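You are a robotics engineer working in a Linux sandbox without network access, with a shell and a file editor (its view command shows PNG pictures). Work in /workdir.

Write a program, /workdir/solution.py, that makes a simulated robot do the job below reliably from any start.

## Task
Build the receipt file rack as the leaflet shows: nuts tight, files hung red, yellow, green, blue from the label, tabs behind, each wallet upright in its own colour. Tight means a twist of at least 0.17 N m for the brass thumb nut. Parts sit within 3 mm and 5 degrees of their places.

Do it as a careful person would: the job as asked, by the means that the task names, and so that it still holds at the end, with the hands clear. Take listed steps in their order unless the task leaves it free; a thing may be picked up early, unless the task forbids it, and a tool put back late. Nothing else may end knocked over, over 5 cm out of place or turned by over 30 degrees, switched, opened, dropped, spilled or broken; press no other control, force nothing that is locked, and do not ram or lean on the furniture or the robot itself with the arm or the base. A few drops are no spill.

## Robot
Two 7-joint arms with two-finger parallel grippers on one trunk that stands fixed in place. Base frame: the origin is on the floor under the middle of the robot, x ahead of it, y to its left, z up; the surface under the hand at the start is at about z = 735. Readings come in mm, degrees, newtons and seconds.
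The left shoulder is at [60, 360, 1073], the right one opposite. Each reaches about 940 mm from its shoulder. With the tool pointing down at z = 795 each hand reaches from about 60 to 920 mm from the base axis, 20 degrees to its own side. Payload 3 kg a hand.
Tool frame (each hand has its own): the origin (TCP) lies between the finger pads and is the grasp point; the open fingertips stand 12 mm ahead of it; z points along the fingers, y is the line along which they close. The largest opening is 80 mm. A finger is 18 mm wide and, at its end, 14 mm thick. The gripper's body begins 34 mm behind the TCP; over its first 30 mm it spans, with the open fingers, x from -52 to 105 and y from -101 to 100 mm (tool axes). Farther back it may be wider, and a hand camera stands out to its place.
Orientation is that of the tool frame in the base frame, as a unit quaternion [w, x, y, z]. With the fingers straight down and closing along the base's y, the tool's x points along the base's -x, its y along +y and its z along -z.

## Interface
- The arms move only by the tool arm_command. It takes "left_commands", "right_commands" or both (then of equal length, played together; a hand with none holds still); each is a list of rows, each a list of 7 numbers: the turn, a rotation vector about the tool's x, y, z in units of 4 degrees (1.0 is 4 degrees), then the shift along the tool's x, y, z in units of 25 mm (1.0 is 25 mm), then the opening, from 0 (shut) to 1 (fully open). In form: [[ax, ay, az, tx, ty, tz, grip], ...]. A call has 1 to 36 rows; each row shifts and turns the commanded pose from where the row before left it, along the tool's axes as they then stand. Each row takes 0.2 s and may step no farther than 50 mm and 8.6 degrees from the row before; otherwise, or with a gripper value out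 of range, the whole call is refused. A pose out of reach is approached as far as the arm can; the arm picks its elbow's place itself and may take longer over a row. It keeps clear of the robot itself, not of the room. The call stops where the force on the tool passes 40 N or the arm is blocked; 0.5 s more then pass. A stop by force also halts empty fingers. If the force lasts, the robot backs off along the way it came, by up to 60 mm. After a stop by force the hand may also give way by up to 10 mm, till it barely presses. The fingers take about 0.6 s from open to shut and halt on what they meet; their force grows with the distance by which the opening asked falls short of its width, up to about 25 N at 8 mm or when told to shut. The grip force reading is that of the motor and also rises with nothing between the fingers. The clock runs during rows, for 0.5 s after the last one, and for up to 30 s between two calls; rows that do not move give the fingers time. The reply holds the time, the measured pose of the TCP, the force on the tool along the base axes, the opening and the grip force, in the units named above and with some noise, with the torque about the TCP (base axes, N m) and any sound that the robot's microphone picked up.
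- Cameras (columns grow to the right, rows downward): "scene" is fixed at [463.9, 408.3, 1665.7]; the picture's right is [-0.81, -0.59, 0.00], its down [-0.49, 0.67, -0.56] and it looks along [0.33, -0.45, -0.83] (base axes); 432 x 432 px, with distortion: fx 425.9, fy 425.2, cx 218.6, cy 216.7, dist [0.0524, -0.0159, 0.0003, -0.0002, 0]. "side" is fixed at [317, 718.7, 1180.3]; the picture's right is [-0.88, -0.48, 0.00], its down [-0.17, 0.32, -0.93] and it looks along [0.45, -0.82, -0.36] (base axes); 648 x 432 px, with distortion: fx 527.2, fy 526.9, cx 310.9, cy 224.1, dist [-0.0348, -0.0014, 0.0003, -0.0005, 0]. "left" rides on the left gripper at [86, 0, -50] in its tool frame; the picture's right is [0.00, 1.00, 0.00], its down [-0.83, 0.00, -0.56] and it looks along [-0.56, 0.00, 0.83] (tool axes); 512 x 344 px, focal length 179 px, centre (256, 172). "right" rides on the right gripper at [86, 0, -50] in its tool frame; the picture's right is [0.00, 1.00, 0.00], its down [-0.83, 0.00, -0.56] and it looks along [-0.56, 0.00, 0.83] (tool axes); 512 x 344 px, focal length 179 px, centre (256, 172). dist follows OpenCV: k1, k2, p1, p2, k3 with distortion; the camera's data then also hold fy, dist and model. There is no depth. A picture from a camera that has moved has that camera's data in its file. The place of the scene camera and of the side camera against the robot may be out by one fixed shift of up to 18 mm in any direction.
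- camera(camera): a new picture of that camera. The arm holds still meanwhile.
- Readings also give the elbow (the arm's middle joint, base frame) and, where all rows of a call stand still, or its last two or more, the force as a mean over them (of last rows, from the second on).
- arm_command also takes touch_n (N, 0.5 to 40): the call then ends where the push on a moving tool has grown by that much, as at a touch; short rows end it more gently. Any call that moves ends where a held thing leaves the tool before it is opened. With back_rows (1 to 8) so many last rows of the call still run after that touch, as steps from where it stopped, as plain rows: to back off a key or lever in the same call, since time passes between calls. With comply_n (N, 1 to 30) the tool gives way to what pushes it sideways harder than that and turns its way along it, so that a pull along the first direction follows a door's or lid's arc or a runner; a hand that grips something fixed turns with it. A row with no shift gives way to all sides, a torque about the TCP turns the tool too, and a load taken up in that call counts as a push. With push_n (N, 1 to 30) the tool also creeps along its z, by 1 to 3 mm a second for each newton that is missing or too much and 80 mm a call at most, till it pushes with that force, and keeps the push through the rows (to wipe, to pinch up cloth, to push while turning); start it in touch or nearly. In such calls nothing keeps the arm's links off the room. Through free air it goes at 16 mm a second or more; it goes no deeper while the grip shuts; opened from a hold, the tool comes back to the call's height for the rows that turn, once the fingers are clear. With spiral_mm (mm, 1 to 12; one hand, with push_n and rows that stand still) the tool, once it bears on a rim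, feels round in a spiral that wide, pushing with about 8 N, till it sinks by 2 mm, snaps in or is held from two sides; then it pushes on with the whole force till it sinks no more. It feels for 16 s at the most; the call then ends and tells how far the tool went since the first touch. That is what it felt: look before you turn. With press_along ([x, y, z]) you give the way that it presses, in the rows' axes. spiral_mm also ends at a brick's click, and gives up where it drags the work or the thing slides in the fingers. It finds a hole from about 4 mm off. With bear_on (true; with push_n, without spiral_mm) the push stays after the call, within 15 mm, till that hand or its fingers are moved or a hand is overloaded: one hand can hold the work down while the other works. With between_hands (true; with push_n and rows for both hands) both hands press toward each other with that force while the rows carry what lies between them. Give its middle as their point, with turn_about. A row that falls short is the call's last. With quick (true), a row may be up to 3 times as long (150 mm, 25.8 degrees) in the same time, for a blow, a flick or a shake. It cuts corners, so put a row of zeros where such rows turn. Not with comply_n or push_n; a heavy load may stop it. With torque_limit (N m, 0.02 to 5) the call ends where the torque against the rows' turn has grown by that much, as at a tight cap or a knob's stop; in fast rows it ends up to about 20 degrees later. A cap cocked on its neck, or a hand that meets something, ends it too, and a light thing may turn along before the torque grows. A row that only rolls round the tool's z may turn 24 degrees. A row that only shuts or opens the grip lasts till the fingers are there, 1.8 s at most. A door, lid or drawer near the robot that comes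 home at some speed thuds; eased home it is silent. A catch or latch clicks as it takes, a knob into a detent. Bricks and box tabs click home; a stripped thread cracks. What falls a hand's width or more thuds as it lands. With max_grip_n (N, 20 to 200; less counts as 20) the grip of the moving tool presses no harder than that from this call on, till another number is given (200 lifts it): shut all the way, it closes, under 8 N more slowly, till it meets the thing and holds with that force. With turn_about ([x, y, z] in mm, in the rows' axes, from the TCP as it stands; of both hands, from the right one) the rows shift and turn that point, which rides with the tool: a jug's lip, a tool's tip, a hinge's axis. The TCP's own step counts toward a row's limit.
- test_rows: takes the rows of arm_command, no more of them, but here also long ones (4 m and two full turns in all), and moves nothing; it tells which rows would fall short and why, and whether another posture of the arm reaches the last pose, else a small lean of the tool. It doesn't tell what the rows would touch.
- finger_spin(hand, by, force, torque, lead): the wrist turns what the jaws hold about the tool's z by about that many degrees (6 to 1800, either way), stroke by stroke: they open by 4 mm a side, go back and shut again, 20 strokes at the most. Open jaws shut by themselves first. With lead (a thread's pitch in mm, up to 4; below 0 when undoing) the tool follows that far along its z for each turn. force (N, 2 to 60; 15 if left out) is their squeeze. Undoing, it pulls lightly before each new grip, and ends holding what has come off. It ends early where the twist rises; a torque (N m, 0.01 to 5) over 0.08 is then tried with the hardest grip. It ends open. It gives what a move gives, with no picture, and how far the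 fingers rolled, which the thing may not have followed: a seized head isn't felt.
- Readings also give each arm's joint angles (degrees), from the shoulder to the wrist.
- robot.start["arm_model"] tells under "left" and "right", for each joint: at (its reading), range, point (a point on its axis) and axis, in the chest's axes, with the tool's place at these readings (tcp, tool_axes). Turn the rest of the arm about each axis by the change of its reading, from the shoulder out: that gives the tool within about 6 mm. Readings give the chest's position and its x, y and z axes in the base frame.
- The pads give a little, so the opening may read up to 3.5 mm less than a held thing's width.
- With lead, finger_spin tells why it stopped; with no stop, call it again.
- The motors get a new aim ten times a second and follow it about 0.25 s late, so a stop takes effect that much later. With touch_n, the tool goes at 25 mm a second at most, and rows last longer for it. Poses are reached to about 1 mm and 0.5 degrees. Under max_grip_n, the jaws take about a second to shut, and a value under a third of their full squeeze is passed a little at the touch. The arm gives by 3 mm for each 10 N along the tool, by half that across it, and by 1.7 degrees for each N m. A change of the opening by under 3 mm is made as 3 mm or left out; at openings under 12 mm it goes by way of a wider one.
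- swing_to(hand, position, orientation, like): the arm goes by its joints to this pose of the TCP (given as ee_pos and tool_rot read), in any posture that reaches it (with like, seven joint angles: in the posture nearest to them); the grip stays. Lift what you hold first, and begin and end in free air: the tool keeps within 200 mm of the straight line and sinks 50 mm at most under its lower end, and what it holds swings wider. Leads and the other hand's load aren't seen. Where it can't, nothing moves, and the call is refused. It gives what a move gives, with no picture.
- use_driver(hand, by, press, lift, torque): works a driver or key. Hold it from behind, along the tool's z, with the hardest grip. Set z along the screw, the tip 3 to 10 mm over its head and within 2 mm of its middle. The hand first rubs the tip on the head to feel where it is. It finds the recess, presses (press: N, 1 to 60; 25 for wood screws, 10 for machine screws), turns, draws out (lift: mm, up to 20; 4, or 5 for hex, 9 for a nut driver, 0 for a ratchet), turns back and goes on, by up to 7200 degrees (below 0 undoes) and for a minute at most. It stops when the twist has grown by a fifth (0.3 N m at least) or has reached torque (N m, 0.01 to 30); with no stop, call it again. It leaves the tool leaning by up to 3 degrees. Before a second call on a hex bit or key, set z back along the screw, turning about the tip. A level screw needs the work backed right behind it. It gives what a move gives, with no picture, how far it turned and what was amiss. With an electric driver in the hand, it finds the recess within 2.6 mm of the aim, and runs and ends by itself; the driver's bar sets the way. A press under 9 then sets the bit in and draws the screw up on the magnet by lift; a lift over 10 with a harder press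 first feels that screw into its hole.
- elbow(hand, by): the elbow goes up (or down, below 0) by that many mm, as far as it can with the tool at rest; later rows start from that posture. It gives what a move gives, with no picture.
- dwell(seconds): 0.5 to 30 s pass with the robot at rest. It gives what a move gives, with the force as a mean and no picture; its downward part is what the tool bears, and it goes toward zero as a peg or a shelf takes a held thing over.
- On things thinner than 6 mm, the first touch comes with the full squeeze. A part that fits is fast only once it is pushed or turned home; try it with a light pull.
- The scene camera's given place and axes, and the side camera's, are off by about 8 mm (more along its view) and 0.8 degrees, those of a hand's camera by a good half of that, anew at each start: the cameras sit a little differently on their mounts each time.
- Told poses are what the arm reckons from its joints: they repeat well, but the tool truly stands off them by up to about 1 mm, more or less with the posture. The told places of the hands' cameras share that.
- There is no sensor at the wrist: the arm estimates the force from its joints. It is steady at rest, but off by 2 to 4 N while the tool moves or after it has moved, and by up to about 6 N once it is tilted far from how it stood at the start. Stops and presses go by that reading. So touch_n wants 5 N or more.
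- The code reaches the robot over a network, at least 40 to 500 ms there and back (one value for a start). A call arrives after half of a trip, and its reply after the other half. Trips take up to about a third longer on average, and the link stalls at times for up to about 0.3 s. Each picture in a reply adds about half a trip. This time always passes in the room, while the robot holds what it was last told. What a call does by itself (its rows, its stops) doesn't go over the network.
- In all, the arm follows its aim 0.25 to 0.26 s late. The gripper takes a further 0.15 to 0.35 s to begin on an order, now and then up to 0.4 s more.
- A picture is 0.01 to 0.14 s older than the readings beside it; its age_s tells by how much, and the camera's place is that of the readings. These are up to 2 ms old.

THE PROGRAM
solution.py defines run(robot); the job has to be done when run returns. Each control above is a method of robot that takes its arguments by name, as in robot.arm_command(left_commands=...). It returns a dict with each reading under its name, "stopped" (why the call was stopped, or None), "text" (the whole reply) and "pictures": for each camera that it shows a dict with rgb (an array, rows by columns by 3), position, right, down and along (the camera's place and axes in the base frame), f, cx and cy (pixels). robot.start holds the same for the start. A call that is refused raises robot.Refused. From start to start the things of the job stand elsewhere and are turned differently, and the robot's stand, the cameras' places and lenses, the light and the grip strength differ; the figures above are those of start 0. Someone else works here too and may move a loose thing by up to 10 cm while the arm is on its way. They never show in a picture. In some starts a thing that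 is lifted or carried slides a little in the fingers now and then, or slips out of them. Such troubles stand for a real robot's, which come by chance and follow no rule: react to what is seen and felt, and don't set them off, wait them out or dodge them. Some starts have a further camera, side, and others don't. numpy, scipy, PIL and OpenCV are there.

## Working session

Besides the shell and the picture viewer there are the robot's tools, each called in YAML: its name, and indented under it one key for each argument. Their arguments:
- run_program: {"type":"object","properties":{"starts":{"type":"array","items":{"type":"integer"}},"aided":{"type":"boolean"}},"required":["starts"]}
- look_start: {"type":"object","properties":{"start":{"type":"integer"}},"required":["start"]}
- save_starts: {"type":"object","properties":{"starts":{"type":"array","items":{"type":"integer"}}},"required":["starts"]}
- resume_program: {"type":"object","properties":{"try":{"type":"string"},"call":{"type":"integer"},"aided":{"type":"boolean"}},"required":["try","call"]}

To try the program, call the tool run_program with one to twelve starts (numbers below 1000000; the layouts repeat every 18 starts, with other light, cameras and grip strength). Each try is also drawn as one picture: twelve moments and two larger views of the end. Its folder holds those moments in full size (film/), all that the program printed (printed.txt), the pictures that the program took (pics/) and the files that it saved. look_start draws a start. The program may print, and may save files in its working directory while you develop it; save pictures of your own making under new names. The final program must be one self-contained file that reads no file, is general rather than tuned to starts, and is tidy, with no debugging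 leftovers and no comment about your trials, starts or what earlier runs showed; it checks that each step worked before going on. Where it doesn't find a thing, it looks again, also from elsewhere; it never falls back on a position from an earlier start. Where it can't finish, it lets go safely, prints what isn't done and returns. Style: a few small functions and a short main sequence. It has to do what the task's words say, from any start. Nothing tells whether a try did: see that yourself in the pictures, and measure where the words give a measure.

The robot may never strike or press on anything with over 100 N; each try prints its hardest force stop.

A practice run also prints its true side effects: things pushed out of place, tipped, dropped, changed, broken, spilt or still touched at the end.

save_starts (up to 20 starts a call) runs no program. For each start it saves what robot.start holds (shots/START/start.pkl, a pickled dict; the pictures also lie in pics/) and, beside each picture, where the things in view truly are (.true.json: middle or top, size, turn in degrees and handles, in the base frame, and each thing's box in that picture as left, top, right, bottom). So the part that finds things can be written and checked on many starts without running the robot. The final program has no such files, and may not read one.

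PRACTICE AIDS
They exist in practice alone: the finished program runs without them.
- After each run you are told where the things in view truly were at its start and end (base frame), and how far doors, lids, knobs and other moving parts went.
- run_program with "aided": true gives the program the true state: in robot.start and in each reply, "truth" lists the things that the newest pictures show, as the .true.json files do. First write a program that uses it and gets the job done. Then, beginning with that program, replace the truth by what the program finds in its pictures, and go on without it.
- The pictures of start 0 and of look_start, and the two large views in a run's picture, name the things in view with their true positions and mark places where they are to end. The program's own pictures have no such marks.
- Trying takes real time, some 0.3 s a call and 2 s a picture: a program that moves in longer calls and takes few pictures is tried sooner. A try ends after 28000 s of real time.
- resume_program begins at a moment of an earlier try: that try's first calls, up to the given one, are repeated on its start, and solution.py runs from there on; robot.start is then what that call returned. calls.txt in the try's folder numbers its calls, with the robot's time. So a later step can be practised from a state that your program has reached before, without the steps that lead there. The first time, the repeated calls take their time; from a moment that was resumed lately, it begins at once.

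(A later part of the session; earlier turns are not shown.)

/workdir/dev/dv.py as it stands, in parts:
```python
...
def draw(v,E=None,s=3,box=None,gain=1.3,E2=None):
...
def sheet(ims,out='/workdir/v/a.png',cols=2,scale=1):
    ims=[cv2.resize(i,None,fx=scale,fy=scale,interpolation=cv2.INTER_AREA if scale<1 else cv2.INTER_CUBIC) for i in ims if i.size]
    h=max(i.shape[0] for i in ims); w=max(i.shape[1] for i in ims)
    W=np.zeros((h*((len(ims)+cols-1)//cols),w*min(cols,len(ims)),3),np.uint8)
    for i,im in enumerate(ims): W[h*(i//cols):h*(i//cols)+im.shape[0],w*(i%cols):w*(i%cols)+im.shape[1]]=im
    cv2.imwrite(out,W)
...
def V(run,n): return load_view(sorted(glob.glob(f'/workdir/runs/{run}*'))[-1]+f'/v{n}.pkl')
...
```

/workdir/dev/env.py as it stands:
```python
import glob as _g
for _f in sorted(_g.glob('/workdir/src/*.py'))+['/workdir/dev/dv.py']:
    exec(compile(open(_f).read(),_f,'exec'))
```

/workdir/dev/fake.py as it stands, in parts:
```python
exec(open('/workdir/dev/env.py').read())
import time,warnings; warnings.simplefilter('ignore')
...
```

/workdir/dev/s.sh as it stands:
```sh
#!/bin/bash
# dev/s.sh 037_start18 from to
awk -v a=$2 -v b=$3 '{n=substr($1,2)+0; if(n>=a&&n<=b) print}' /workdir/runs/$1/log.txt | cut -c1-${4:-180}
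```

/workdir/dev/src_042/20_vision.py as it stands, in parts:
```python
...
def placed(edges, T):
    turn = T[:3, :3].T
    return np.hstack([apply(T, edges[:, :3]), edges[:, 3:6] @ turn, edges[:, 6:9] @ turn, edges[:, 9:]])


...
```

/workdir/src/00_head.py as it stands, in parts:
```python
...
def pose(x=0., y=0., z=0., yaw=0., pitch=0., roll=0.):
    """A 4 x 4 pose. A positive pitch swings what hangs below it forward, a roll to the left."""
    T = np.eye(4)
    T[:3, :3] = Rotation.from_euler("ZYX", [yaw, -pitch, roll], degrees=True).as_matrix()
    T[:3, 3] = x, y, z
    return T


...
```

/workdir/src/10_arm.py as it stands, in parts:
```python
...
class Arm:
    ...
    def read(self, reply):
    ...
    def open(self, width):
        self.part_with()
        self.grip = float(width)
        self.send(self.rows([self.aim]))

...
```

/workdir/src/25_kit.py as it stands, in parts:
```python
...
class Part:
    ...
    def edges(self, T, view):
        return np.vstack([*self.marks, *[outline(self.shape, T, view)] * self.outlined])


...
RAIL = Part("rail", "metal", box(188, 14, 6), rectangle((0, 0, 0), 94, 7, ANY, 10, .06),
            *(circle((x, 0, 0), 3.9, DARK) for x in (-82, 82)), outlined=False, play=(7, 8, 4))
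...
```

run_program:
  starts: [86,87,89,92,98,85,88,90,81,82,83,84]
  aided: true

```text
start 86: the program ran to its end; ended at 1444 s after 813 calls; force stops 0; side effects: none; picture: runs/054_start86/film.png
truly, at the start (base frame, mm): granite weight middle [673.0, -292.0, 759.0], turned 99.0 degrees; square post middle [720.0, -168.0, 826.0], turned -90.0 degrees; square post middle [775.0, -168.0, 826.0], turned -90.0 degrees; square post middle [830.0, -168.0, 826.0], turned -90.0 degrees; square post middle [885.0, -168.0, 826.0], turned -90.0 degrees; file rail middle [610.0, 14.0, 755.0], turned -90.0 degrees; file rail middle [657.0, 14.0, 755.0], turned -90.0 degrees; red receipt file middle [795.0, 287.0, 817.0], turned 0.0 degrees; red paper wallet middle [810.0, -283.0, 812.0], turned 0.0 degrees; yellow receipt file middle [795.0, 419.0, 817.0], turned 0.0 degrees; yellow paper wallet middle [810.0, -387.0, 812.0], turned 0.0 degrees; green receipt file middle [795.0, 221.0, 817.0], turned 0.0 degrees; green paper wallet middle [810.0, -231.0, 812.0], turned 0.0 degrees; blue receipt file middle [795.0, 353.0, 817.0], turned 0.0 degrees; blue paper wallet middle [810.0, -335.0, 812.0], turned 0.0 degrees; brass thumb nut middle [630.0, 379.0, 751.0], turned -90.0 degrees
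truly, at the end (base frame, mm): granite weight middle [802.0, 12.0, 765.0], turned -90.0 degrees; square post middle [854.0, 119.0, 832.0], turned -92.0 degrees; square post middle [690.0, 119.0, 832.0], turned -93.0 degrees; square post middle [689.0, -94.0, 832.0], turned -90.0 degrees; square post middle [854.0, -93.0, 832.0], turned -91.0 degrees; file rail middle [771.0, -94.0, 905.0], turned -179.0 degrees; file rail middle [772.0, 119.0, 905.0], turned 1.0 degrees; red receipt file middle [795.0, 287.0, 817.0], turned 0.0 degrees; red paper wallet middle [810.0, -283.0, 812.0], turned 0.0 degrees; yellow receipt file middle [795.0, 419.0, 817.0], turned 0.0 degrees; yellow paper wallet middle [810.0, -387.0, 812.0], turned 0.0 degrees; green receipt file middle [795.0, 221.0, 817.0], turned 0.0 degrees; green paper wallet middle [810.0, -231.0, 812.0], turned 0.0 degrees; blue receipt file middle [795.0, 353.0, 817.0], turned 0.0 degrees; blue paper wallet middle [810.0, -335.0, 812.0], turned 0.0 degrees; brass thumb nut middle [854.0, -93.0, 915.0], turned -51.0 degrees
the near left nut: the nut is not on its stud
the near right nut: the nut lies where the fingers have no room
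the near right nut: the nut lies where the hands cannot get at it
the near right nut: the nut lies where the hands cannot get at it
the near right nut: the nut lies where the hands cannot get at it
the near right nut: the nut lies where the hands cannot get at it
the near right nut: the nut lies where the hands cannot get at it
the near right nut: the nut lies where the hands cannot get at it
the near right nut: the nut is nowhere in sight
the near right nut: the nut lies where the hands cannot get at it
NOT DONE the near right nut

start 87: the program ran to its end; ended at 2315 s after 1487 calls; force stops 0; side effects: fr file yellow on the floor; fr file red broken; fr file yellow broken; picture: runs/054_start87/film.png
truly, at the start (base frame, mm): granite weight middle [627.0, -383.0, 759.0], turned -169.0 degrees; square post middle [720.0, -168.0, 826.0], turned -90.0 degrees; square post middle [775.0, -168.0, 826.0], turned -90.0 degrees; square post middle [830.0, -168.0, 826.0], turned -90.0 degrees; square post middle [885.0, -168.0, 826.0], turned -90.0 degrees; file rail middle [610.0, 14.0, 755.0], turned -90.0 degrees; file rail middle [657.0, 14.0, 755.0], turned -90.0 degrees; red receipt file middle [795.0, 287.0, 817.0], turned 0.0 degrees; red paper wallet middle [810.0, -283.0, 812.0], turned 0.0 degrees; yellow receipt file middle [795.0, 419.0, 817.0], turned 0.0 degrees; yellow paper wallet middle [810.0, -387.0, 812.0], turned 0.0 degrees; green receipt file middle [795.0, 221.0, 817.0], turned 0.0 degrees; green paper wallet middle [810.0, -231.0, 812.0], turned 0.0 degrees; blue receipt file middle [795.0, 353.0, 817.0], turned 0.0 degrees; blue paper wallet middle [810.0, -335.0, 812.0], turned 0.0 degrees; brass thumb nut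 middle [630.0, 397.0, 751.0], turned -14.0 degrees
truly, at the end (base frame, mm): granite weight middle [802.0, 13.0, 765.0], turned -90.0 degrees; square post middle [854.0, 119.0, 832.0], turned -91.0 degrees; square post middle [691.0, 119.0, 832.0], turned -91.0 degrees; square post middle [690.0, -93.0, 832.0], turned -93.0 degrees; square post middle [853.0, -93.0, 832.0], turned -92.0 degrees; file rail middle [772.0, -93.0, 905.0], turned -179.0 degrees; file rail middle [772.0, 119.0, 905.0], turned 1.0 degrees; red receipt file middle [564.0, 413.0, 754.0], turned 35.0 degrees; red paper wallet middle [810.0, -283.0, 812.0], turned 0.0 degrees; yellow receipt file middle [237.0, 263.0, 13.0], turned -97.0 degrees; yellow paper wallet middle [810.0, -387.0, 812.0], turned 0.0 degrees; green receipt file middle [760.0, 278.0, 759.0], turned 8.0 degrees; green paper wallet middle [810.0, -231.0, 812.0], turned 0.0 degrees; blue receipt file middle [642.0, 172.0, 778.0], turned 21.0 degrees; blue paper wallet middle [810.0, -335.0, 812.0], turned 0.0 degrees; brass thumb nut middle [690.0, -93.0, 915.0], turned 40.0 degrees
the far left post: the base is not in sight
the near left nut: the rail is not in sight
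the near left nut: the rail is not in sight
the blue file: the blue file slipped out of the fingers
the blue file: the blue file lies where the hands cannot get at it
the blue file: the blue file lies where the hands cannot get at it
the blue file: the blue file lies where the hands cannot get at it
the blue file: the blue file lies where the hands cannot get at it
the blue file: the blue file lies where the hands cannot get at it
the blue file: the blue file lies where the hands cannot get at it
the blue file: the blue file is nowhere in sight
the blue file: the blue file lies where the hands cannot get at it
NOT DONE the blue file
the green file: the green file is not in sight
the green file: the green file is nowhere in sight
the green file: the green file is nowhere in sight
the green file: the green file lies where the hands cannot get at it
the green file: the green file lies where the hands cannot get at it
the green file: the green file lies where the hands cannot get at it
the green file: the green file lies where the hands cannot get at it
the green file: the green file is nowhere in sight
the green file: the green file lies where the hands cannot get at it
NOT DONE the green file
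the yellow file: the yellow file is not in sight
the yellow file: the yellow file slipped out of the fingers
the yellow file: the yellow file is not in sight
the yellow file: the yellow file is nowhere in sight
the yellow file: the yellow file is not in sight
the yellow file: the yellow file is nowhere in sight
the yellow file: the yellow file is not in sight
the yellow file: the yellow file is nowhere in sight
the yellow file: the yellow file is not in sight
NOT DONE the yellow file
the red file: the red file is not in sight
the red file: the red file is not in sight
the red file: the red file is not in sight
the red file: the red file is nowhere in sight
the red file: the red file is not in sight
the red file: the red file is nowhere in sight
the red file: the red file is not in sight
the red file: the red file is nowhere in sight
the red file: the red file is not in sight
NOT DONE the red file

start 89: the program ran to its end; ended at 1915 s after 1003 calls; force stops 0; side effects: none; picture: runs/054_start89/film.png
truly, at the start (base frame, mm): granite weight middle [626.0, -394.0, 759.0], turned 60.0 degrees; square post middle [720.0, -218.0, 826.0], turned -90.0 degrees; square post middle [775.0, -218.0, 826.0], turned -90.0 degrees; square post middle [830.0, -218.0, 826.0], turned -90.0 degrees; square post middle [885.0, -218.0, 826.0], turned -90.0 degrees; file rail middle [610.0, -36.0, 755.0], turned -90.0 degrees; file rail middle [657.0, -36.0, 755.0], turned -90.0 degrees; red receipt file middle [795.0, 237.0, 817.0], turned 0.0 degrees; red paper wallet middle [810.0, -333.0, 812.0], turned 0.0 degrees; yellow receipt file middle [795.0, 369.0, 817.0], turned 0.0 degrees; yellow paper wallet middle [810.0, -437.0, 812.0], turned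 0.0 degrees; green receipt file middle [795.0, 171.0, 817.0], turned 0.0 degrees; green paper wallet middle [810.0, -281.0, 812.0], turned 0.0 degrees; blue receipt file middle [795.0, 303.0, 817.0], turned 0.0 degrees; blue paper wallet middle [810.0, -385.0, 812.0], turned 0.0 degrees; brass thumb nut middle [610.0, 324.0, 751.0], turned -97.0 degrees
truly, at the end (base frame, mm): granite weight middle [802.0, -38.0, 765.0], turned 90.0 degrees; square post middle [854.0, 67.0, 832.0], turned -93.0 degrees; square post middle [690.0, 68.0, 832.0], turned -93.0 degrees; square post middle [690.0, -144.0, 832.0], turned 0.0 degrees; square post middle [854.0, -144.0, 832.0], turned -93.0 degrees; file rail middle [772.0, -144.0, 905.0], turned -179.0 degrees; file rail middle [773.0, 68.0, 905.0], turned 1.0 degrees; red receipt file middle [795.0, 237.0, 817.0], turned 0.0 degrees; red paper wallet middle [810.0, -333.0, 812.0], turned 0.0 degrees; yellow receipt file middle [795.0, 369.0, 817.0], turned 0.0 degrees; yellow paper wallet middle [810.0, -437.0, 812.0], turned 0.0 degrees; green receipt file middle [795.0, 171.0, 817.0], turned 0.0 degrees; green paper wallet middle [810.0, -281.0, 812.0], turned 0.0 degrees; blue receipt file middle [795.0, 303.0, 817.0], turned 0.0 degrees; blue paper wallet middle [810.0, -385.0, 812.0], turned 0.0 degrees; brass thumb nut middle [690.0, 68.0, 915.0], turned -95.0 degrees
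the near right post: the post cannot be made out in the fingers
the near left nut: the rail is not in sight
the near right nut: the rail is not in sight
the near right nut: the rail is not in sight
the near right nut: the rail is not in sight
the near right nut: the rail is not in sight
the near right nut: the rail is not in sight
the near right nut: the rail is not in sight
the near right nut: the rail is not in sight
the near right nut: the nut is nowhere in sight
the near right nut: the rail is not in sight
NOT DONE the near right nut

start 92: the program ran to its end; ended at 1398 s after 868 calls; force stops 0; side effects: none; picture: runs/054_start92/film.png
truly, at the start (base frame, mm): granite weight middle [663.0, -397.0, 759.0], turned -99.0 degrees; square post middle [720.0, -268.0, 826.0], turned -90.0 degrees; square post middle [775.0, -268.0, 826.0], turned -90.0 degrees; square post middle [830.0, -268.0, 826.0], turned -90.0 degrees; square post middle [885.0, -268.0, 826.0], turned -90.0 degrees; file rail middle [610.0, -86.0, 755.0], turned -90.0 degrees; file rail middle [657.0, -86.0, 755.0], turned -90.0 degrees; red receipt file middle [795.0, 187.0, 817.0], turned 0.0 degrees; red paper wallet middle [810.0, -383.0, 812.0], turned 0.0 degrees; yellow receipt file middle [795.0, 319.0, 817.0], turned 0.0 degrees; yellow paper wallet middle [810.0, -487.0, 812.0], turned 0.0 degrees; green receipt file middle [795.0, 121.0, 817.0], turned 0.0 degrees; green paper wallet middle [810.0, -331.0, 812.0], turned 0.0 degrees; blue receipt file middle [795.0, 253.0, 817.0], turned 0.0 degrees; blue paper wallet middle [810.0, -435.0, 812.0], turned 0.0 degrees; brass thumb nut middle [639.0, 283.0, 751.0], turned -100.0 degrees
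truly, at the end (base frame, mm): granite weight middle [801.0, -86.0, 765.0], turned 90.0 degrees; square post middle [854.0, 20.0, 832.0], turned -93.0 degrees; square post middle [690.0, 20.0, 832.0], turned -93.0 degrees; square post middle [690.0, -194.0, 833.0], turned -90.0 degrees; square post middle [854.0, -192.0, 832.0], turned -91.0 degrees; file rail middle [771.0, -194.0, 905.0], turned -178.0 degrees; file rail middle [773.0, 20.0, 905.0], turned 1.0 degrees; red receipt file middle [795.0, 187.0, 817.0], turned 0.0 degrees; red paper wallet middle [810.0, -383.0, 812.0], turned 0.0 degrees; yellow receipt file middle [795.0, 319.0, 817.0], turned 0.0 degrees; yellow paper wallet middle [810.0, -487.0, 812.0], turned 0.0 degrees; green receipt file middle [795.0, 121.0, 817.0], turned 0.0 degrees; green paper wallet middle [810.0, -331.0, 812.0], turned 0.0 degrees; blue receipt file middle [795.0, 253.0, 817.0], turned 0.0 degrees; blue paper wallet middle [810.0, -435.0, 812.0], turned 0.0 degrees; brass thumb nut middle [854.0, -192.0, 915.0], turned -68.0 degrees
the near right nut: the rail is not in sight
the near right nut: the rail is not in sight
the near right nut: the rail is not in sight
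the near right nut: the rail is not in sight
the near right nut: the rail is not in sight
the near right nut: the rail is not in sight
the near right nut: the rail is not in sight
the near right nut: the nut is nowhere in sight
the near right nut: the rail is not in sight
NOT DONE the near right nut

start 98: the program ran to its end; ended at 3686 s after 2296 calls; force stops 2, the hardest at 42 N; side effects: fr file red on the floor; fr file yellow was dropped, not set down; fr wallet green was dropped, not set down; fr file red was dropped, not set down; fr file blue was dropped, not set down; picture: runs/054_start98/film.png
truly, at the start (base frame, mm): granite weight middle [623.0, -286.0, 759.0], turned -12.0 degrees; square post middle [720.0, -118.0, 826.0], turned -90.0 degrees; square post middle [775.0, -118.0, 826.0], turned -90.0 degrees; square post middle [830.0, -118.0, 826.0], turned -90.0 degrees; square post middle [885.0, -118.0, 826.0], turned -90.0 degrees; file rail middle [610.0, 64.0, 755.0], turned -90.0 degrees; file rail middle [657.0, 64.0, 755.0], turned -90.0 degrees; red receipt file middle [795.0, 337.0, 817.0], turned 0.0 degrees; red paper wallet middle [810.0, -233.0, 812.0], turned 0.0 degrees; yellow receipt file middle [795.0, 469.0, 817.0], turned 0.0 degrees; yellow paper wallet middle [810.0, -337.0, 812.0], turned 0.0 degrees; green receipt file middle [795.0, 271.0, 817.0], turned 0.0 degrees; green paper wallet middle [810.0, -181.0, 812.0], turned 0.0 degrees; blue receipt file middle [795.0, 403.0, 817.0], turned 0.0 degrees; blue paper wallet middle [810.0, -285.0, 812.0], turned 0.0 degrees; brass thumb nut middle [630.0, 429.0, 751.0], turned -90.0 degrees
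truly, at the end (base frame, mm): granite weight middle [803.0, 64.0, 765.0], turned 90.0 degrees; square post middle [854.0, 169.0, 832.0], turned -92.0 degrees; square post middle [690.0, 169.0, 832.0], turned -93.0 degrees; square post middle [690.0, -43.0, 832.0], turned -93.0 degrees; square post middle [854.0, -43.0, 832.0], turned -92.0 degrees; file rail middle [773.0, -43.0, 905.0], turned -180.0 degrees; file rail middle [773.0, 169.0, 905.0], turned 1.0 degrees; red receipt file middle [248.0, 255.0, 15.0], turned -146.0 degrees; red paper wallet middle [810.0, -233.0, 812.0], turned 0.0 degrees; yellow receipt file middle [754.0, 65.0, 863.0], turned -90.0 degrees; yellow paper wallet middle [756.0, 64.0, 862.0], turned 90.0 degrees; green receipt file middle [790.0, 62.0, 863.0], turned -90.0 degrees; green paper wallet middle [790.0, 62.0, 862.0], turned 90.0 degrees; blue receipt file middle [822.0, 66.0, 863.0], turned -90.0 degrees; blue paper wallet middle [823.0, 63.0, 862.0], turned 90.0 degrees; brass thumb nut middle [690.0, -43.0, 915.0], turned -94.0 degrees
the near left nut: the rail is not in sight
the near left nut: the rail is not in sight
the near left nut: the rail is not in sight
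the near left nut: the rail is not in sight
the near left nut: the rail is not in sight
the near left nut: the rail is not in sight
the near left nut: the rail is not in sight
the near left nut: the rail is not in sight
the near right nut: the rail is not in sight
the near right nut: the rail is not in sight
the near right nut: the rail is not in sight
the blue file: the blue file slipped out of the fingers
the blue file: the blue file cannot be put to rights
the blue file: the blue file cannot be put to rights
the blue file: the blue file cannot be put to rights
the green file: a file does not go in between the rails
the green file: the left hand met something on its way
the green file: the left hand met something on its way
the yellow file: the yellow file slipped out of the fingers
the yellow file: the fingers came down on the yellow file
the red file: the red file slipped out of the fingers
the red file: the grip closed to 0.0 mm on a part of 30.0 mm
the red file: the red file is nowhere in sight
the red file: the red file is nowhere in sight
the red file: the red file is nowhere in sight
the red file: the red file is nowhere in sight
the red file: the red file is nowhere in sight
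the red file: the red file is nowhere in sight
the red file: the red file is nowhere in sight
NOT DONE the red file
the green wallet: the green wallet slipped out of the fingers
the blue wallet: the blue wallet slipped out of the fingers
the yellow wallet: the yellow wallet slipped out of the fingers

start 85: the program ran to its end; ended at 1768 s after 1023 calls; force stops 0; side effects: none; picture: runs/054_start85/film.png
truly, at the start (base frame, mm): granite weight middle [615.0, -300.0, 759.0], turned -134.0 degrees; square post middle [720.0, -218.0, 826.0], turned -90.0 degrees; square post middle [775.0, -218.0, 826.0], turned -90.0 degrees; square post middle [830.0, -218.0, 826.0], turned -90.0 degrees; square post middle [885.0, -218.0, 826.0], turned -90.0 degrees; file rail middle [610.0, -36.0, 755.0], turned -90.0 degrees; file rail middle [657.0, -36.0, 755.0], turned -90.0 degrees; red receipt file middle [795.0, 237.0, 817.0], turned 0.0 degrees; red paper wallet middle [810.0, -333.0, 812.0], turned 0.0 degrees; yellow receipt file middle [795.0, 369.0, 817.0], turned 0.0 degrees; yellow paper wallet middle [810.0, -437.0, 812.0], turned 0.0 degrees; green receipt file middle [795.0, 171.0, 817.0], turned 0.0 degrees; green paper wallet middle [810.0, -281.0, 812.0], turned 0.0 degrees; blue receipt file middle [795.0, 303.0, 817.0], turned 0.0 degrees; blue paper wallet middle [810.0, -385.0, 812.0], turned 0.0 degrees; brass thumb nut middle [630.0, 329.0, 751.0], turned -90.0 degrees
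truly, at the end (base frame, mm): granite weight middle [802.0, -36.0, 765.0], turned -90.0 degrees; square post middle [855.0, 69.0, 832.0], turned -92.0 degrees; square post middle [691.0, 70.0, 832.0], turned -93.0 degrees; square post middle [690.0, -142.0, 832.0], turned -93.0 degrees; square post middle [854.0, -143.0, 832.0], turned -92.0 degrees; file rail middle [771.0, -143.0, 905.0], turned -180.0 degrees; file rail middle [773.0, 69.0, 905.0], turned 1.0 degrees; red receipt file middle [795.0, 237.0, 817.0], turned 0.0 degrees; red paper wallet middle [810.0, -333.0, 812.0], turned 0.0 degrees; yellow receipt file middle [795.0, 369.0, 817.0], turned 0.0 degrees; yellow paper wallet middle [810.0, -437.0, 812.0], turned 0.0 degrees; green receipt file middle [795.0, 171.0, 817.0], turned 0.0 degrees; green paper wallet middle [810.0, -281.0, 812.0], turned 0.0 degrees; blue receipt file middle [795.0, 303.0, 817.0], turned 0.0 degrees; blue paper wallet middle [810.0, -385.0, 812.0], turned 0.0 degrees; brass thumb nut middle [690.0, -142.0, 915.0], turned -74.0 degrees
the weight: the weight slipped out of the fingers
the right rail: the rail slipped out of the fingers
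the left rail: the rail slipped out of the fingers
the far left nut: the nut slipped out of the fingers
the near left nut: the nut slipped out of the fingers
the far right nut: the nut slipped out of the fingers
the near right nut: the nut slipped out of the fingers

start 88: the program ran to its end; ended at 1974 s after 1107 calls; force stops 1, the hardest at 40 N; side effects: none; picture: runs/054_start88/film.png
truly, at the start (base frame, mm): granite weight middle [613.0, -387.0, 759.0], turned -24.0 degrees; square post middle [720.0, -218.0, 826.0], turned -90.0 degrees; square post middle [775.0, -218.0, 826.0], turned -90.0 degrees; square post middle [830.0, -218.0, 826.0], turned -90.0 degrees; square post middle [885.0, -218.0, 826.0], turned -90.0 degrees; file rail middle [610.0, -36.0, 755.0], turned -90.0 degrees; file rail middle [657.0, -36.0, 755.0], turned -90.0 degrees; red receipt file middle [795.0, 237.0, 817.0], turned 0.0 degrees; red paper wallet middle [810.0, -333.0, 812.0], turned 0.0 degrees; yellow receipt file middle [795.0, 369.0, 817.0], turned 0.0 degrees; yellow paper wallet middle [810.0, -437.0, 812.0], turned 0.0 degrees; green receipt file middle [795.0, 171.0, 817.0], turned 0.0 degrees; green paper wallet middle [810.0, -281.0, 812.0], turned 0.0 degrees; blue receipt file middle [795.0, 303.0, 817.0], turned 0.0 degrees; blue paper wallet middle [810.0, -385.0, 812.0], turned 0.0 degrees; brass thumb nut middle [630.0, 329.0, 751.0], turned -90.0 degrees
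truly, at the end (base frame, mm): granite weight middle [802.0, -37.0, 765.0], turned 90.0 degrees; square post middle [855.0, 69.0, 832.0], turned -92.0 degrees; square post middle [691.0, 70.0, 832.0], turned -93.0 degrees; square post middle [690.0, -142.0, 832.0], turned -93.0 degrees; square post middle [854.0, -143.0, 832.0], turned -93.0 degrees; file rail middle [771.0, -142.0, 905.0], turned -180.0 degrees; file rail middle [772.0, 69.0, 905.0], turned 1.0 degrees; red receipt file middle [795.0, 237.0, 817.0], turned 0.0 degrees; red paper wallet middle [810.0, -333.0, 812.0], turned 0.0 degrees; yellow receipt file middle [795.0, 369.0, 817.0], turned 0.0 degrees; yellow paper wallet middle [810.0, -437.0, 812.0], turned 0.0 degrees; green receipt file middle [795.0, 171.0, 817.0], turned 0.0 degrees; green paper wallet middle [810.0, -281.0, 812.0], turned 0.0 degrees; blue receipt file middle [795.0, 303.0, 817.0], turned 0.0 degrees; blue paper wallet middle [810.0, -385.0, 812.0], turned 0.0 degrees; brass thumb nut middle [690.0, -142.0, 915.0], turned -51.0 degrees
the weight: the weight slipped out of the fingers
the right rail: the rail slipped out of the fingers
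the left rail: the rail slipped out of the fingers
the far left nut: the grip closed to 0.0 mm on a part of 21.81178695022383 mm
the far left nut: the nut slipped out of the fingers
the far left nut: the left hand met something on its way
the near left nut: the nut slipped out of the fingers
the far right nut: the nut slipped out of the fingers
the near right nut: the grip closed to 0.0 mm on a part of 21.81178695022383 mm

start 90: the program ran to its end; ended at 2103 s after 995 calls; force stops 0; side effects: none; picture: runs/054_start90/film.png
truly, at the start (base frame, mm): granite weight middle [614.0, -413.0, 759.0], turned -114.0 degrees; square post middle [720.0, -268.0, 826.0], turned -90.0 degrees; square post middle [775.0, -268.0, 826.0], turned -90.0 degrees; square post middle [830.0, -268.0, 826.0], turned -90.0 degrees; square post middle [885.0, -268.0, 826.0], turned -90.0 degrees; file rail middle [610.0, -86.0, 755.0], turned -90.0 degrees; file rail middle [657.0, -86.0, 755.0], turned -90.0 degrees; red receipt file middle [795.0, 187.0, 817.0], turned 0.0 degrees; red paper wallet middle [810.0, -383.0, 812.0], turned 0.0 degrees; yellow receipt file middle [795.0, 319.0, 817.0], turned 0.0 degrees; yellow paper wallet middle [810.0, -487.0, 812.0], turned 0.0 degrees; green receipt file middle [795.0, 121.0, 817.0], turned 0.0 degrees; green paper wallet middle [810.0, -331.0, 812.0], turned 0.0 degrees; blue receipt file middle [795.0, 253.0, 817.0], turned 0.0 degrees; blue paper wallet middle [810.0, -435.0, 812.0], turned 0.0 degrees; brass thumb nut middle [630.0, 279.0, 751.0], turned -90.0 degrees
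truly, at the end (base frame, mm): granite weight middle [803.0, -88.0, 765.0], turned -90.0 degrees; square post middle [855.0, 19.0, 832.0], turned -93.0 degrees; square post middle [691.0, 20.0, 832.0], turned -93.0 degrees; square post middle [689.0, -193.0, 832.0], turned -93.0 degrees; square post middle [853.0, -194.0, 833.0], turned -92.0 degrees; file rail middle [771.0, -194.0, 905.0], turned -180.0 degrees; file rail middle [774.0, 19.0, 905.0], turned 0.0 degrees; red receipt file middle [795.0, 187.0, 817.0], turned 0.0 degrees; red paper wallet middle [810.0, -383.0, 812.0], turned 0.0 degrees; yellow receipt file middle [795.0, 319.0, 817.0], turned 0.0 degrees; yellow paper wallet middle [810.0, -487.0, 812.0], turned 0.0 degrees; green receipt file middle [795.0, 121.0, 817.0], turned 0.0 degrees; green paper wallet middle [810.0, -331.0, 812.0], turned 0.0 degrees; blue receipt file middle [795.0, 253.0, 817.0], turned 0.0 degrees; blue paper wallet middle [810.0, -435.0, 812.0], turned 0.0 degrees; brass thumb nut middle [853.0, -194.0, 916.0], turned -61.0 degrees
the weight: the weight slipped out of the fingers
the right rail: the rail slipped out of the fingers
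the left rail: the rail slipped out of the fingers
the far left nut: the nut slipped out of the fingers
the near left nut: the nut slipped out of the fingers
the near right nut: the rail is not in sight
the near right nut: the nut slipped out of the fingers
the near right nut: the rail is not in sight

start 81: the program ran to its end; ended at 751 s after 497 calls; force stops 0; side effects: none; picture: runs/054_start81/film.png
truly, at the start (base frame, mm): granite weight middle [634.0, -324.0, 759.0], turned 3.0 degrees; square post middle [720.0, -168.0, 826.0], turned -90.0 degrees; square post middle [775.0, -168.0, 826.0], turned -90.0 degrees; square post middle [830.0, -168.0, 826.0], turned -90.0 degrees; square post middle [885.0, -168.0, 826.0], turned -90.0 degrees; file rail middle [610.0, 14.0, 755.0], turned -90.0 degrees; file rail middle [657.0, 14.0, 755.0], turned -90.0 degrees; red receipt file middle [795.0, 287.0, 817.0], turned 0.0 degrees; red paper wallet middle [810.0, -283.0, 812.0], turned 0.0 degrees; yellow receipt file middle [795.0, 419.0, 817.0], turned 0.0 degrees; yellow paper wallet middle [810.0, -387.0, 812.0], turned 0.0 degrees; green receipt file middle [795.0, 221.0, 817.0], turned 0.0 degrees; green paper wallet middle [810.0, -231.0, 812.0], turned 0.0 degrees; blue receipt file middle [795.0, 353.0, 817.0], turned 0.0 degrees; blue paper wallet middle [810.0, -335.0, 812.0], turned 0.0 degrees; brass thumb nut middle [618.0, 398.0, 751.0], turned 65.0 degrees
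truly, at the end (base frame, mm): granite weight middle [803.0, 13.0, 765.0], turned 90.0 degrees; square post middle [855.0, 118.0, 832.0], turned -90.0 degrees; square post middle [691.0, 120.0, 832.0], turned -90.0 degrees; square post middle [690.0, -93.0, 832.0], turned -90.0 degrees; square post middle [884.0, -55.0, 750.0], turned 0.0 degrees; file rail middle [610.0, 14.0, 755.0], turned -90.0 degrees; file rail middle [657.0, 14.0, 755.0], turned -90.0 degrees; red receipt file middle [795.0, 287.0, 817.0], turned 0.0 degrees; red paper wallet middle [810.0, -283.0, 812.0], turned 0.0 degrees; yellow receipt file middle [795.0, 419.0, 817.0], turned 0.0 degrees; yellow paper wallet middle [810.0, -387.0, 812.0], turned 0.0 degrees; green receipt file middle [795.0, 221.0, 817.0], turned 0.0 degrees; green paper wallet middle [810.0, -231.0, 812.0], turned 0.0 degrees; blue receipt file middle [795.0, 353.0, 817.0], turned 0.0 degrees; blue paper wallet middle [810.0, -335.0, 812.0], turned 0.0 degrees; brass thumb nut middle [618.0, 398.0, 751.0], turned 65.0 degrees
the near left post: the post slipped out of the fingers
the far right post: the post slipped out of the fingers
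the far right post: the post lies where the hands cannot get at it
the far right post: the post lies where the hands cannot get at it
the far right post: the post lies where the hands cannot get at it
the far right post: the post lies where the hands cannot get at it
the far right post: the post lies where the hands cannot get at it
the far right post: the post lies where the hands cannot get at it
the far right post: the post is nowhere in sight
the far right post: the post lies where the hands cannot get at it
NOT DONE the far right post

start 82: the program ran to its end; ended at 516 s after 305 calls; force stops 1, the hardest at 47 N; side effects: none; picture: runs/054_start82/film.png
truly, at the start (base frame, mm): granite weight middle [644.0, -322.0, 759.0], turned 55.0 degrees; square post middle [720.0, -168.0, 826.0], turned -90.0 degrees; square post middle [775.0, -168.0, 826.0], turned -90.0 degrees; square post middle [830.0, -168.0, 826.0], turned -90.0 degrees; square post middle [885.0, -168.0, 826.0], turned -90.0 degrees; file rail middle [610.0, 14.0, 755.0], turned -90.0 degrees; file rail middle [657.0, 14.0, 755.0], turned -90.0 degrees; red receipt file middle [795.0, 287.0, 817.0], turned 0.0 degrees; red paper wallet middle [810.0, -283.0, 812.0], turned 0.0 degrees; yellow receipt file middle [795.0, 419.0, 817.0], turned 0.0 degrees; yellow paper wallet middle [810.0, -387.0, 812.0], turned 0.0 degrees; green receipt file middle [795.0, 221.0, 817.0], turned 0.0 degrees; green paper wallet middle [810.0, -231.0, 812.0], turned 0.0 degrees; blue receipt file middle [795.0, 353.0, 817.0], turned 0.0 degrees; blue paper wallet middle [810.0, -335.0, 812.0], turned 0.0 degrees; brass thumb nut middle [630.0, 379.0, 751.0], turned -90.0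 degrees
truly, at the end (base frame, mm): granite weight middle [801.0, 13.0, 765.0], turned 90.0 degrees; square post middle [854.0, 119.0, 832.0], turned -90.0 degrees; square post middle [690.0, 118.0, 832.0], turned -90.0 degrees; square post middle [690.0, -94.0, 832.0], turned -90.0 degrees; square post middle [854.0, -94.0, 832.0], turned -90.0 degrees; file rail middle [610.0, 14.0, 755.0], turned -90.0 degrees; file rail middle [657.0, 14.0, 755.0], turned -90.0 degrees; red receipt file middle [795.0, 287.0, 817.0], turned 0.0 degrees; red paper wallet middle [810.0, -283.0, 812.0], turned 0.0 degrees; yellow receipt file middle [795.0, 419.0, 817.0], turned 0.0 degrees; yellow paper wallet middle [810.0, -387.0, 812.0], turned 0.0 degrees; green receipt file middle [795.0, 221.0, 817.0], turned 0.0 degrees; green paper wallet middle [810.0, -231.0, 812.0], turned 0.0 degrees; blue receipt file middle [795.0, 353.0, 817.0], turned 0.0 degrees; blue paper wallet middle [810.0, -335.0, 812.0], turned 0.0 degrees; brass thumb nut middle [630.0, 379.0, 751.0], turned -90.0 degrees
the far left post: the right hand met something on its way

start 83: the program ran to its end; ended at 472 s after 347 calls; force stops 0; side effects: none; picture: runs/054_start83/film.png
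truly, at the start (base frame, mm): granite weight middle [638.0, -258.0, 759.0], turned -114.0 degrees; square post middle [720.0, -168.0, 826.0], turned -90.0 degrees; square post middle [775.0, -168.0, 826.0], turned -90.0 degrees; square post middle [830.0, -168.0, 826.0], turned -90.0 degrees; square post middle [885.0, -168.0, 826.0], turned -90.0 degrees; file rail middle [610.0, 14.0, 755.0], turned -90.0 degrees; file rail middle [657.0, 14.0, 755.0], turned -90.0 degrees; red receipt file middle [795.0, 287.0, 817.0], turned 0.0 degrees; red paper wallet middle [810.0, -283.0, 812.0], turned 0.0 degrees; yellow receipt file middle [795.0, 419.0, 817.0], turned 0.0 degrees; yellow paper wallet middle [810.0, -387.0, 812.0], turned 0.0 degrees; green receipt file middle [795.0, 221.0, 817.0], turned 0.0 degrees; green paper wallet middle [810.0, -231.0, 812.0], turned 0.0 degrees; blue receipt file middle [795.0, 353.0, 817.0], turned 0.0 degrees; blue paper wallet middle [810.0, -335.0, 812.0], turned 0.0 degrees; brass thumb nut middle [630.0, 379.0, 751.0], turned -90.0 degrees
truly, at the end (base frame, mm): granite weight middle [801.0, 12.0, 765.0], turned -90.0 degrees; square post middle [854.0, 118.0, 832.0], turned -90.0 degrees; square post middle [690.0, 118.0, 832.0], turned 0.0 degrees; square post middle [690.0, -94.0, 832.0], turned -90.0 degrees; square post middle [854.0, -94.0, 832.0], turned -90.0 degrees; file rail middle [610.0, 14.0, 755.0], turned -90.0 degrees; file rail middle [657.0, 14.0, 755.0], turned -90.0 degrees; red receipt file middle [795.0, 287.0, 817.0], turned 0.0 degrees; red paper wallet middle [810.0, -283.0, 812.0], turned 0.0 degrees; yellow receipt file middle [795.0, 419.0, 817.0], turned 0.0 degrees; yellow paper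 wallet middle [810.0, -387.0, 812.0], turned 0.0 degrees; green receipt file middle [795.0, 221.0, 817.0], turned 0.0 degrees; green paper wallet middle [810.0, -231.0, 812.0], turned 0.0 degrees; blue receipt file middle [795.0, 353.0, 817.0], turned 0.0 degrees; blue paper wallet middle [810.0, -335.0, 812.0], turned 0.0 degrees; brass thumb nut middle [630.0, 379.0, 751.0], turned -90.0 degrees
the near left post: the post slipped out of the fingers

start 84: the program ran to its end; ended at 607 s after 373 calls; force stops 0; side effects: none; picture: runs/054_start84/film.png
truly, at the start (base frame, mm): granite weight middle [640.0, -326.0, 759.0], turned -90.0 degrees; square post middle [720.0, -218.0, 826.0], turned -90.0 degrees; square post middle [775.0, -218.0, 826.0], turned -90.0 degrees; square post middle [830.0, -218.0, 826.0], turned -90.0 degrees; square post middle [885.0, -218.0, 826.0], turned -90.0 degrees; file rail middle [610.0, -36.0, 755.0], turned -90.0 degrees; file rail middle [657.0, -36.0, 755.0], turned -90.0 degrees; red receipt file middle [795.0, 237.0, 817.0], turned 0.0 degrees; red paper wallet middle [810.0, -333.0, 812.0], turned 0.0 degrees; yellow receipt file middle [795.0, 369.0, 817.0], turned 0.0 degrees; yellow paper wallet middle [810.0, -437.0, 812.0], turned 0.0 degrees; green receipt file middle [795.0, 171.0, 817.0], turned 0.0 degrees; green paper wallet middle [810.0, -281.0, 812.0], turned 0.0 degrees; blue receipt file middle [795.0, 303.0, 817.0], turned 0.0 degrees; blue paper wallet middle [810.0, -385.0, 812.0], turned 0.0 degrees; brass thumb nut middle [630.0, 329.0, 751.0], turned -90.0 degrees
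truly, at the end (base frame, mm): granite weight middle [801.0, -36.0, 765.0], turned 90.0 degrees; square post middle [854.0, 70.0, 832.0], turned 0.0 degrees; square post middle [690.0, 70.0, 832.0], turned -90.0 degrees; square post middle [690.0, -142.0, 832.0], turned -90.0 degrees; square post middle [854.0, -142.0, 832.0], turned -90.0 degrees; file rail middle [610.0, -36.0, 755.0], turned -90.0 degrees; file rail middle [657.0, -36.0, 755.0], turned -90.0 degrees; red receipt file middle [795.0, 237.0, 817.0], turned 0.0 degrees; red paper wallet middle [810.0, -333.0, 812.0], turned 0.0 degrees; yellow receipt file middle [795.0, 369.0, 817.0], turned 0.0 degrees; yellow paper wallet middle [810.0, -437.0, 812.0], turned 0.0 degrees; green receipt file middle [795.0, 171.0, 817.0], turned 0.0 degrees; green paper wallet middle [810.0, -281.0, 812.0], turned 0.0 degrees; blue receipt file middle [795.0, 303.0, 817.0], turned 0.0 degrees; blue paper wallet middle [810.0, -385.0, 812.0], turned 0.0 degrees; brass thumb nut middle [630.0, 329.0, 751.0], turned -90.0 degrees
the far left post: the post slipped out of the fingers
the near right post: the post slipped out of the fingers
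```

```bash
cd /workdir; grep -h "nut on" runs/054*/log.txt | cut -c1-100 | head -40; for s in 86 87 89 92 98; do echo $s; grep "locate rail" runs/054_start$s/log.txt | head -16 | tail -13; done
```

```text
[535] nut on [ 1.12 -1.01  0.  ] [ -0.24  -0.9  161.48] 0.34
[664] nut on [ 0.98 -2.31  0.  ] [  0.6   -0.51 161.92] 0.21
[810] nut on [ 0.83 -0.73  0.  ] [  1.19  -0.37 162.94] 0.17
[957] nut on [-0.45 -4.88  0.  ] [  1.08   1.24 162.04] 0.37
[315] nut on [ 0.25 -1.14 -0.  ] [  0.39   0.75 161.52] -0.56
[408] nut on [-1.43 -1.18 -0.  ] [  0.29  -0.21 162.63] -0.17
[466] nut on [-0.48 -2.5  -0.  ] [ -0.09   0.08 161.76] 0.2
[552] nut on [ 0.04  0.44 -0.  ] [ -0.47  -0.12 161.48] -0.49
[354] nut on [ 0.15 -7.23 -0.  ] [  0.95  -0.22 162.89] 1.13
[520] nut on [-0.36  1.38  0.  ] [  0.66   0.7  161.36] 0.55
[609] nut on [ 0.93  1.6  -0.  ] [  0.81   1.08 162.66] -1.61
[723] nut on [-0.96 -1.72 -0.  ] [ -0.14   1.31 161.02] 0.42
[663] nut on [-1.72 -1.4  -0.  ] [  0.07   0.53 161.24] 0.17
[783] nut on [-1.61 -2.94 -0.  ] [  0.49   0.32 161.94] 0.07
[915] nut on [ 0.84  0.05 -0.  ] [  0.25  -0.23 162.33] 0.03
[1060] nut on [-1.49 -0.88 -0.  ] [  0.11   0.36 161.83] 0.13
[418] nut on [ 0.21 -0.47 -0.01] [  1.36  -0.07 161.12] 1.1
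[554] nut on [-0.36 -0.22 -0.  ] [  0.84  -0.24 161.36] -0.55
[644] nut on [1.14 1.27 0.  ] [ -0.05   0.79 161.71] -2.17
[481] nut on [ 0.99 -0.48 -0.  ] [  0.66   0.95 162.28] 0.34
[627] nut on [ 0.93 -3.18  0.  ] [ -0.01  -0.87 161.31] -0.69
[720] nut on [ 1.22  0.45 -0.  ] [  0.77   0.25 161.26] -0.02
[952] nut on [-0.3  -0.87 -0.  ] [  0.38   0.58 161.75] -0.31
[313] nut on [ 0.74 -1.69 -0.  ] [  1.09   0.96 161.65] 0.91
[423] nut on [ 0.44 -1.49 -0.  ] [  1.49  -0.28 160.92] 0.34
[510] nut on [ 0.38  1.13 -0.01] [  0.06  -0.27 161.68] -1.27
[301] nut on [ 0.9   0.13 -0.01] [  0.85   1.59 161.82] 0.26
[694] nut on [ 0.62 -1.01 -0.  ] [  0.49   0.31 161.8 ] 0.56
[781] nut on [ 0.47  1.38 -0.  ] [ -0.12   0.83 160.88] -1.02
[1028] nut on [ 0.15  1.13 -0.01] [  0.23   0.23 161.44] -0.0
86
[238] locate rail 238 [610.24  13.79 758.    90.16] 1.0 0.84
[260] locate rail 260 [656.51  14.34 758.   -89.87] 1.0 0.97
[272] locate rail 272 [627.18  13.93 758.   -89.98] 1.0 1.0
[293] locate rail 293 [771.82 118.56 907.99  -0.19] 0.63 0.86
[383] locate rail 383 [770.3  119.39 907.99   0.88] 0.42 0.59
[386] locate rail 386 [770.07 119.5  907.99   0.93] 0.73 0.53
[442] locate rail 442 [770.67 118.54 907.99   1.1 ] 0.5 0.59
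[445] locate rail 445 [771.16 118.57 907.99   1.31] 0.72 0.52
[514] locate rail 514 [771.3  -92.49 908.    -0.01] 0.58 0.78
[620] locate rail 620 [770.06 -93.73 908.     1.03] 0.42 0.56
[623] locate rail 623 [770.18 -93.94 908.     0.97] 0.81 0.42
87
[312] locate rail 312 [629.68  14.02 758.   -87.51] 1.0 1.0
[333] locate rail 333 [772.36 111.98 908.02  -0.06] 0.62 0.78
[426] locate rail 426 [773.03 119.9  908.02   0.01] 0.37 0.53
[429] locate rail 429 [772.37 120.17 908.02   0.1 ] 0.54 0.53
[432] locate rail 432 [772.03 119.97 908.02  -0.18] 0.48 0.52
[461] locate rail 461 [772.56 120.31 908.03   0.1 ] 0.41 0.53
[464] locate rail 464 [772.56 120.25 908.03   0.08] 0.55 0.52
[467] locate rail 467 [773.2  119.75 908.03  -0.75] 0.51 0.44
[496] locate rail 496 [773.13 120.23 908.03   0.01] 0.43 0.55
[499] locate rail 499 [772.41 120.2  908.03  -0.06] 0.61 0.52
[569] locate rail 569 [773.24 -91.96 908.03   0.11] 0.7 0.72
[681] locate rail 681 [772.13 -92.81 908.03   1.11] 0.4 0.5
[684] locate rail 684 [771.81 -91.28 908.03   2.09] 0.69 0.44
89
[397] locate rail 397 [772.12  68.06 908.01  -0.01] 0.73 0.89
[492] locate rail 492 [771.97  68.8  908.02   0.55] 0.51 0.53
[495] locate rail 495 [781.29  69.09 908.02   0.55] 0.63 0.47
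[498] locate rail 498 [771.13  68.95 908.02   0.88] 0.58 0.47
[527] locate rail 527 [771.91  68.92 908.02   0.32] 0.49 0.53
[530] locate rail 530 [771.86  69.16 908.02   0.91] 0.55 0.52
[533] locate rail 533 [771.79  68.82 908.02   0.87] 0.71 0.56
[602] locate rail 602 [ 772.82 -143.61  908.03   -0.09] 0.39 0.75
[605] locate rail 605 [ 773.02 -143.07  908.03    0.29] 0.64 0.64
[718] locate rail 718 [ 770.84 -143.79  908.02    0.83] 0.42 0.53
[721] locate rail 721 [ 771.65 -143.84  908.02    1.06] 0.49 0.47
[724] locate rail 724 [ 770.56 -145.74  908.02   -0.59] 0.37 0.41
[755] locate rail 755 [ 771.52 -143.88  908.02    0.94] 0.39 0.55
92
[292] locate rail 292 [772.57  20.85 908.01  -0.5 ] 0.55 0.83
[399] locate rail 399 [765.12  21.47 908.02   0.95] 0.47 0.45
[402] locate rail 402 [772.14  21.72 908.02   1.13] 0.77 0.47
[471] locate rail 471 [ 771.74 -188.99  908.02   -0.03] 0.45 0.89
[583] locate rail 583 [ 770.17 -192.03  908.03    1.93] 0.31 0.56
[586] locate rail 586 [ 770.3  -190.69  908.03    3.06] 0.49 0.45
[589] locate rail 589 [ 769.97 -191.94  908.03    1.95] 0.22 0.45
[620] locate rail 620 [ 769.98 -192.16  908.03    2.  ] 0.35 0.52
[623] locate rail 623 [ 770.27 -192.26  908.03    2.13] 0.44 0.5
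[626] locate rail 626 [ 778.36 -193.57  908.03   -0.17] 0.34 0.34
[657] locate rail 657 [ 770.24 -192.2   908.03    1.98] 0.34 0.53
[660] locate rail 660 [ 770.79 -192.28  908.03    2.35] 0.48 0.44
[663] locate rail 663 [ 777.44 -193.22  908.03   -1.43] 0.35 0.45
98
[281] locate rail 281 [772.78 170.03 908.     0.27] 0.6 0.84
[357] locate rail 357 [772.3  169.94 908.     0.95] 0.43 0.53
[360] locate rail 360 [775.3  171.21 908.     2.42] 0.48 0.48
[363] locate rail 363 [772.04 169.78 908.     0.74] 0.4 0.47
[392] locate rail 392 [772.01 169.84 908.01   0.89] 0.41 0.53
[395] locate rail 395 [771.84 169.54 908.01   0.85] 0.59 0.45
[398] locate rail 398 [772.24 169.65 908.01   0.74] 0.44 0.56
[427] locate rail 427 [772.02 169.67 908.01   0.85] 0.41 0.58
[430] locate rail 430 [772.09 170.97 908.01   1.76] 0.5 0.47
[433] locate rail 433 [771.8  169.73 908.01   0.76] 0.43 0.48
[462] locate rail 462 [772.13 169.58 908.01   0.83] 0.42 0.5
[465] locate rail 465 [771.77 170.95 908.01   1.91] 0.48 0.48
[468] locate rail 468 [772.12 169.57 908.01   0.67] 0.39 0.53
```

```bash
cd /workdir; cat > /tmp/z.py <<'E'
exec(open('/workdir/dev/env.py').read())
ims=[]
for r,n,T in (('054_start86',383,(770.3,119.39,908,.88)),('054_start87',333,(772.36,111.98,908,0)),('054_start92',583,(770.17,-192.03,908,1.93)),('054_start98',357,(772.3,169.94,908,.95)),('054_start89',602,(772.82,-143.61,908,0)),('054_start87',426,(773,119.9,908,0))):
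    v=V(r,n); T=pose(*T); E=placed(RAIL.edges(T,v),T)
    ims.append(draw(v,E[::3],s=3,box=35))
sheet(ims,cols=6)
E
python3 /tmp/z.py; dev/s.sh 054_start86 380 440 200 | grep -v "TEXT\|swing\|elbow"
```

```text
[380] base 380 [771.61  13.42 765.99   0.06] 1.0
[383] locate rail 383 [770.3  119.39 907.99   0.88] 0.42 0.59
[386] locate rail 386 [770.07 119.5  907.99   0.93] 0.73 0.53
[391] locate nut 391 [617.31 193.5  758.     0.  ] 0.93 0.66
[394] locate nut 394 [618.05 193.51 758.    -0.01] 1.0 0.89
[396]   l 5 touch_n=6 at [618.3  194.6  759.86] err [ 0.2   1.12 -0.63] [ 0.3  0.1 -0. ] f [1.5 0.6 0. ] t [-0.42  0.09  0.05] w 28.6 
[402] sight nut 402 [-0.01 -0.23  0.17 -0.    0.   -0.02] 0.85
[405]   l 4 touch_n=5 at [688.2  117.7  930.86] err [ 0.11 -0.5   2.37] [-0.3 -0.  -0.1] f [1.7 1.6 0.5] t [-0.4   0.31  0.13] w 21.4 row 4 (left hand): TOUCH; the commanded pose now lies on the
[408]   l 17 push_n=6 at [688.6  118.   930.96] err [ 0.51 -0.18  0.1 ] [-0.3  0.1  0.3] f [3.7 0.6 5.7] t [-0.13  0.44 -0.18] w 21.4 
[408] nut on [-1.43 -1.18 -0.  ] [  0.29  -0.21 162.63] -0.17
[413] nut 413 [  0.44   1.15 158.63] 0.0 0.45
[413] the near left nut: the nut is not on its stud
[413]   where nut_height:1107 <- tighten:1160 <- set_nut:1183 <- attempt:1727
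[413] REPORT left [689. 119. 928. -21.  25.  -1.] False
[413] REPORT right [ 480. -350. 1040.    0.   -0.   -0.] False
[414] TRUTH [([630.0, 379.0, 751.0], -90.0, 0)]
[427] match nut [421, 424, 427] [629.77 263.71 753.15 -81.02   0.14   0.41] 1.0 1.0 0.74
[436] match nut [430, 433, 436, 421, 424, 427] [629.36 263.34 752.91 -64.11  -1.33  -1.3 ] 0.99 0.99 0.87
[436] flips [0.16 0.16 3.66 3.66]
[436] hunted nut [629.52 263.28 758.16  -4.08  -1.79   0.51] 1.86
[439] base 439 [771.9   13.39 766.     0.14] 1.0
```

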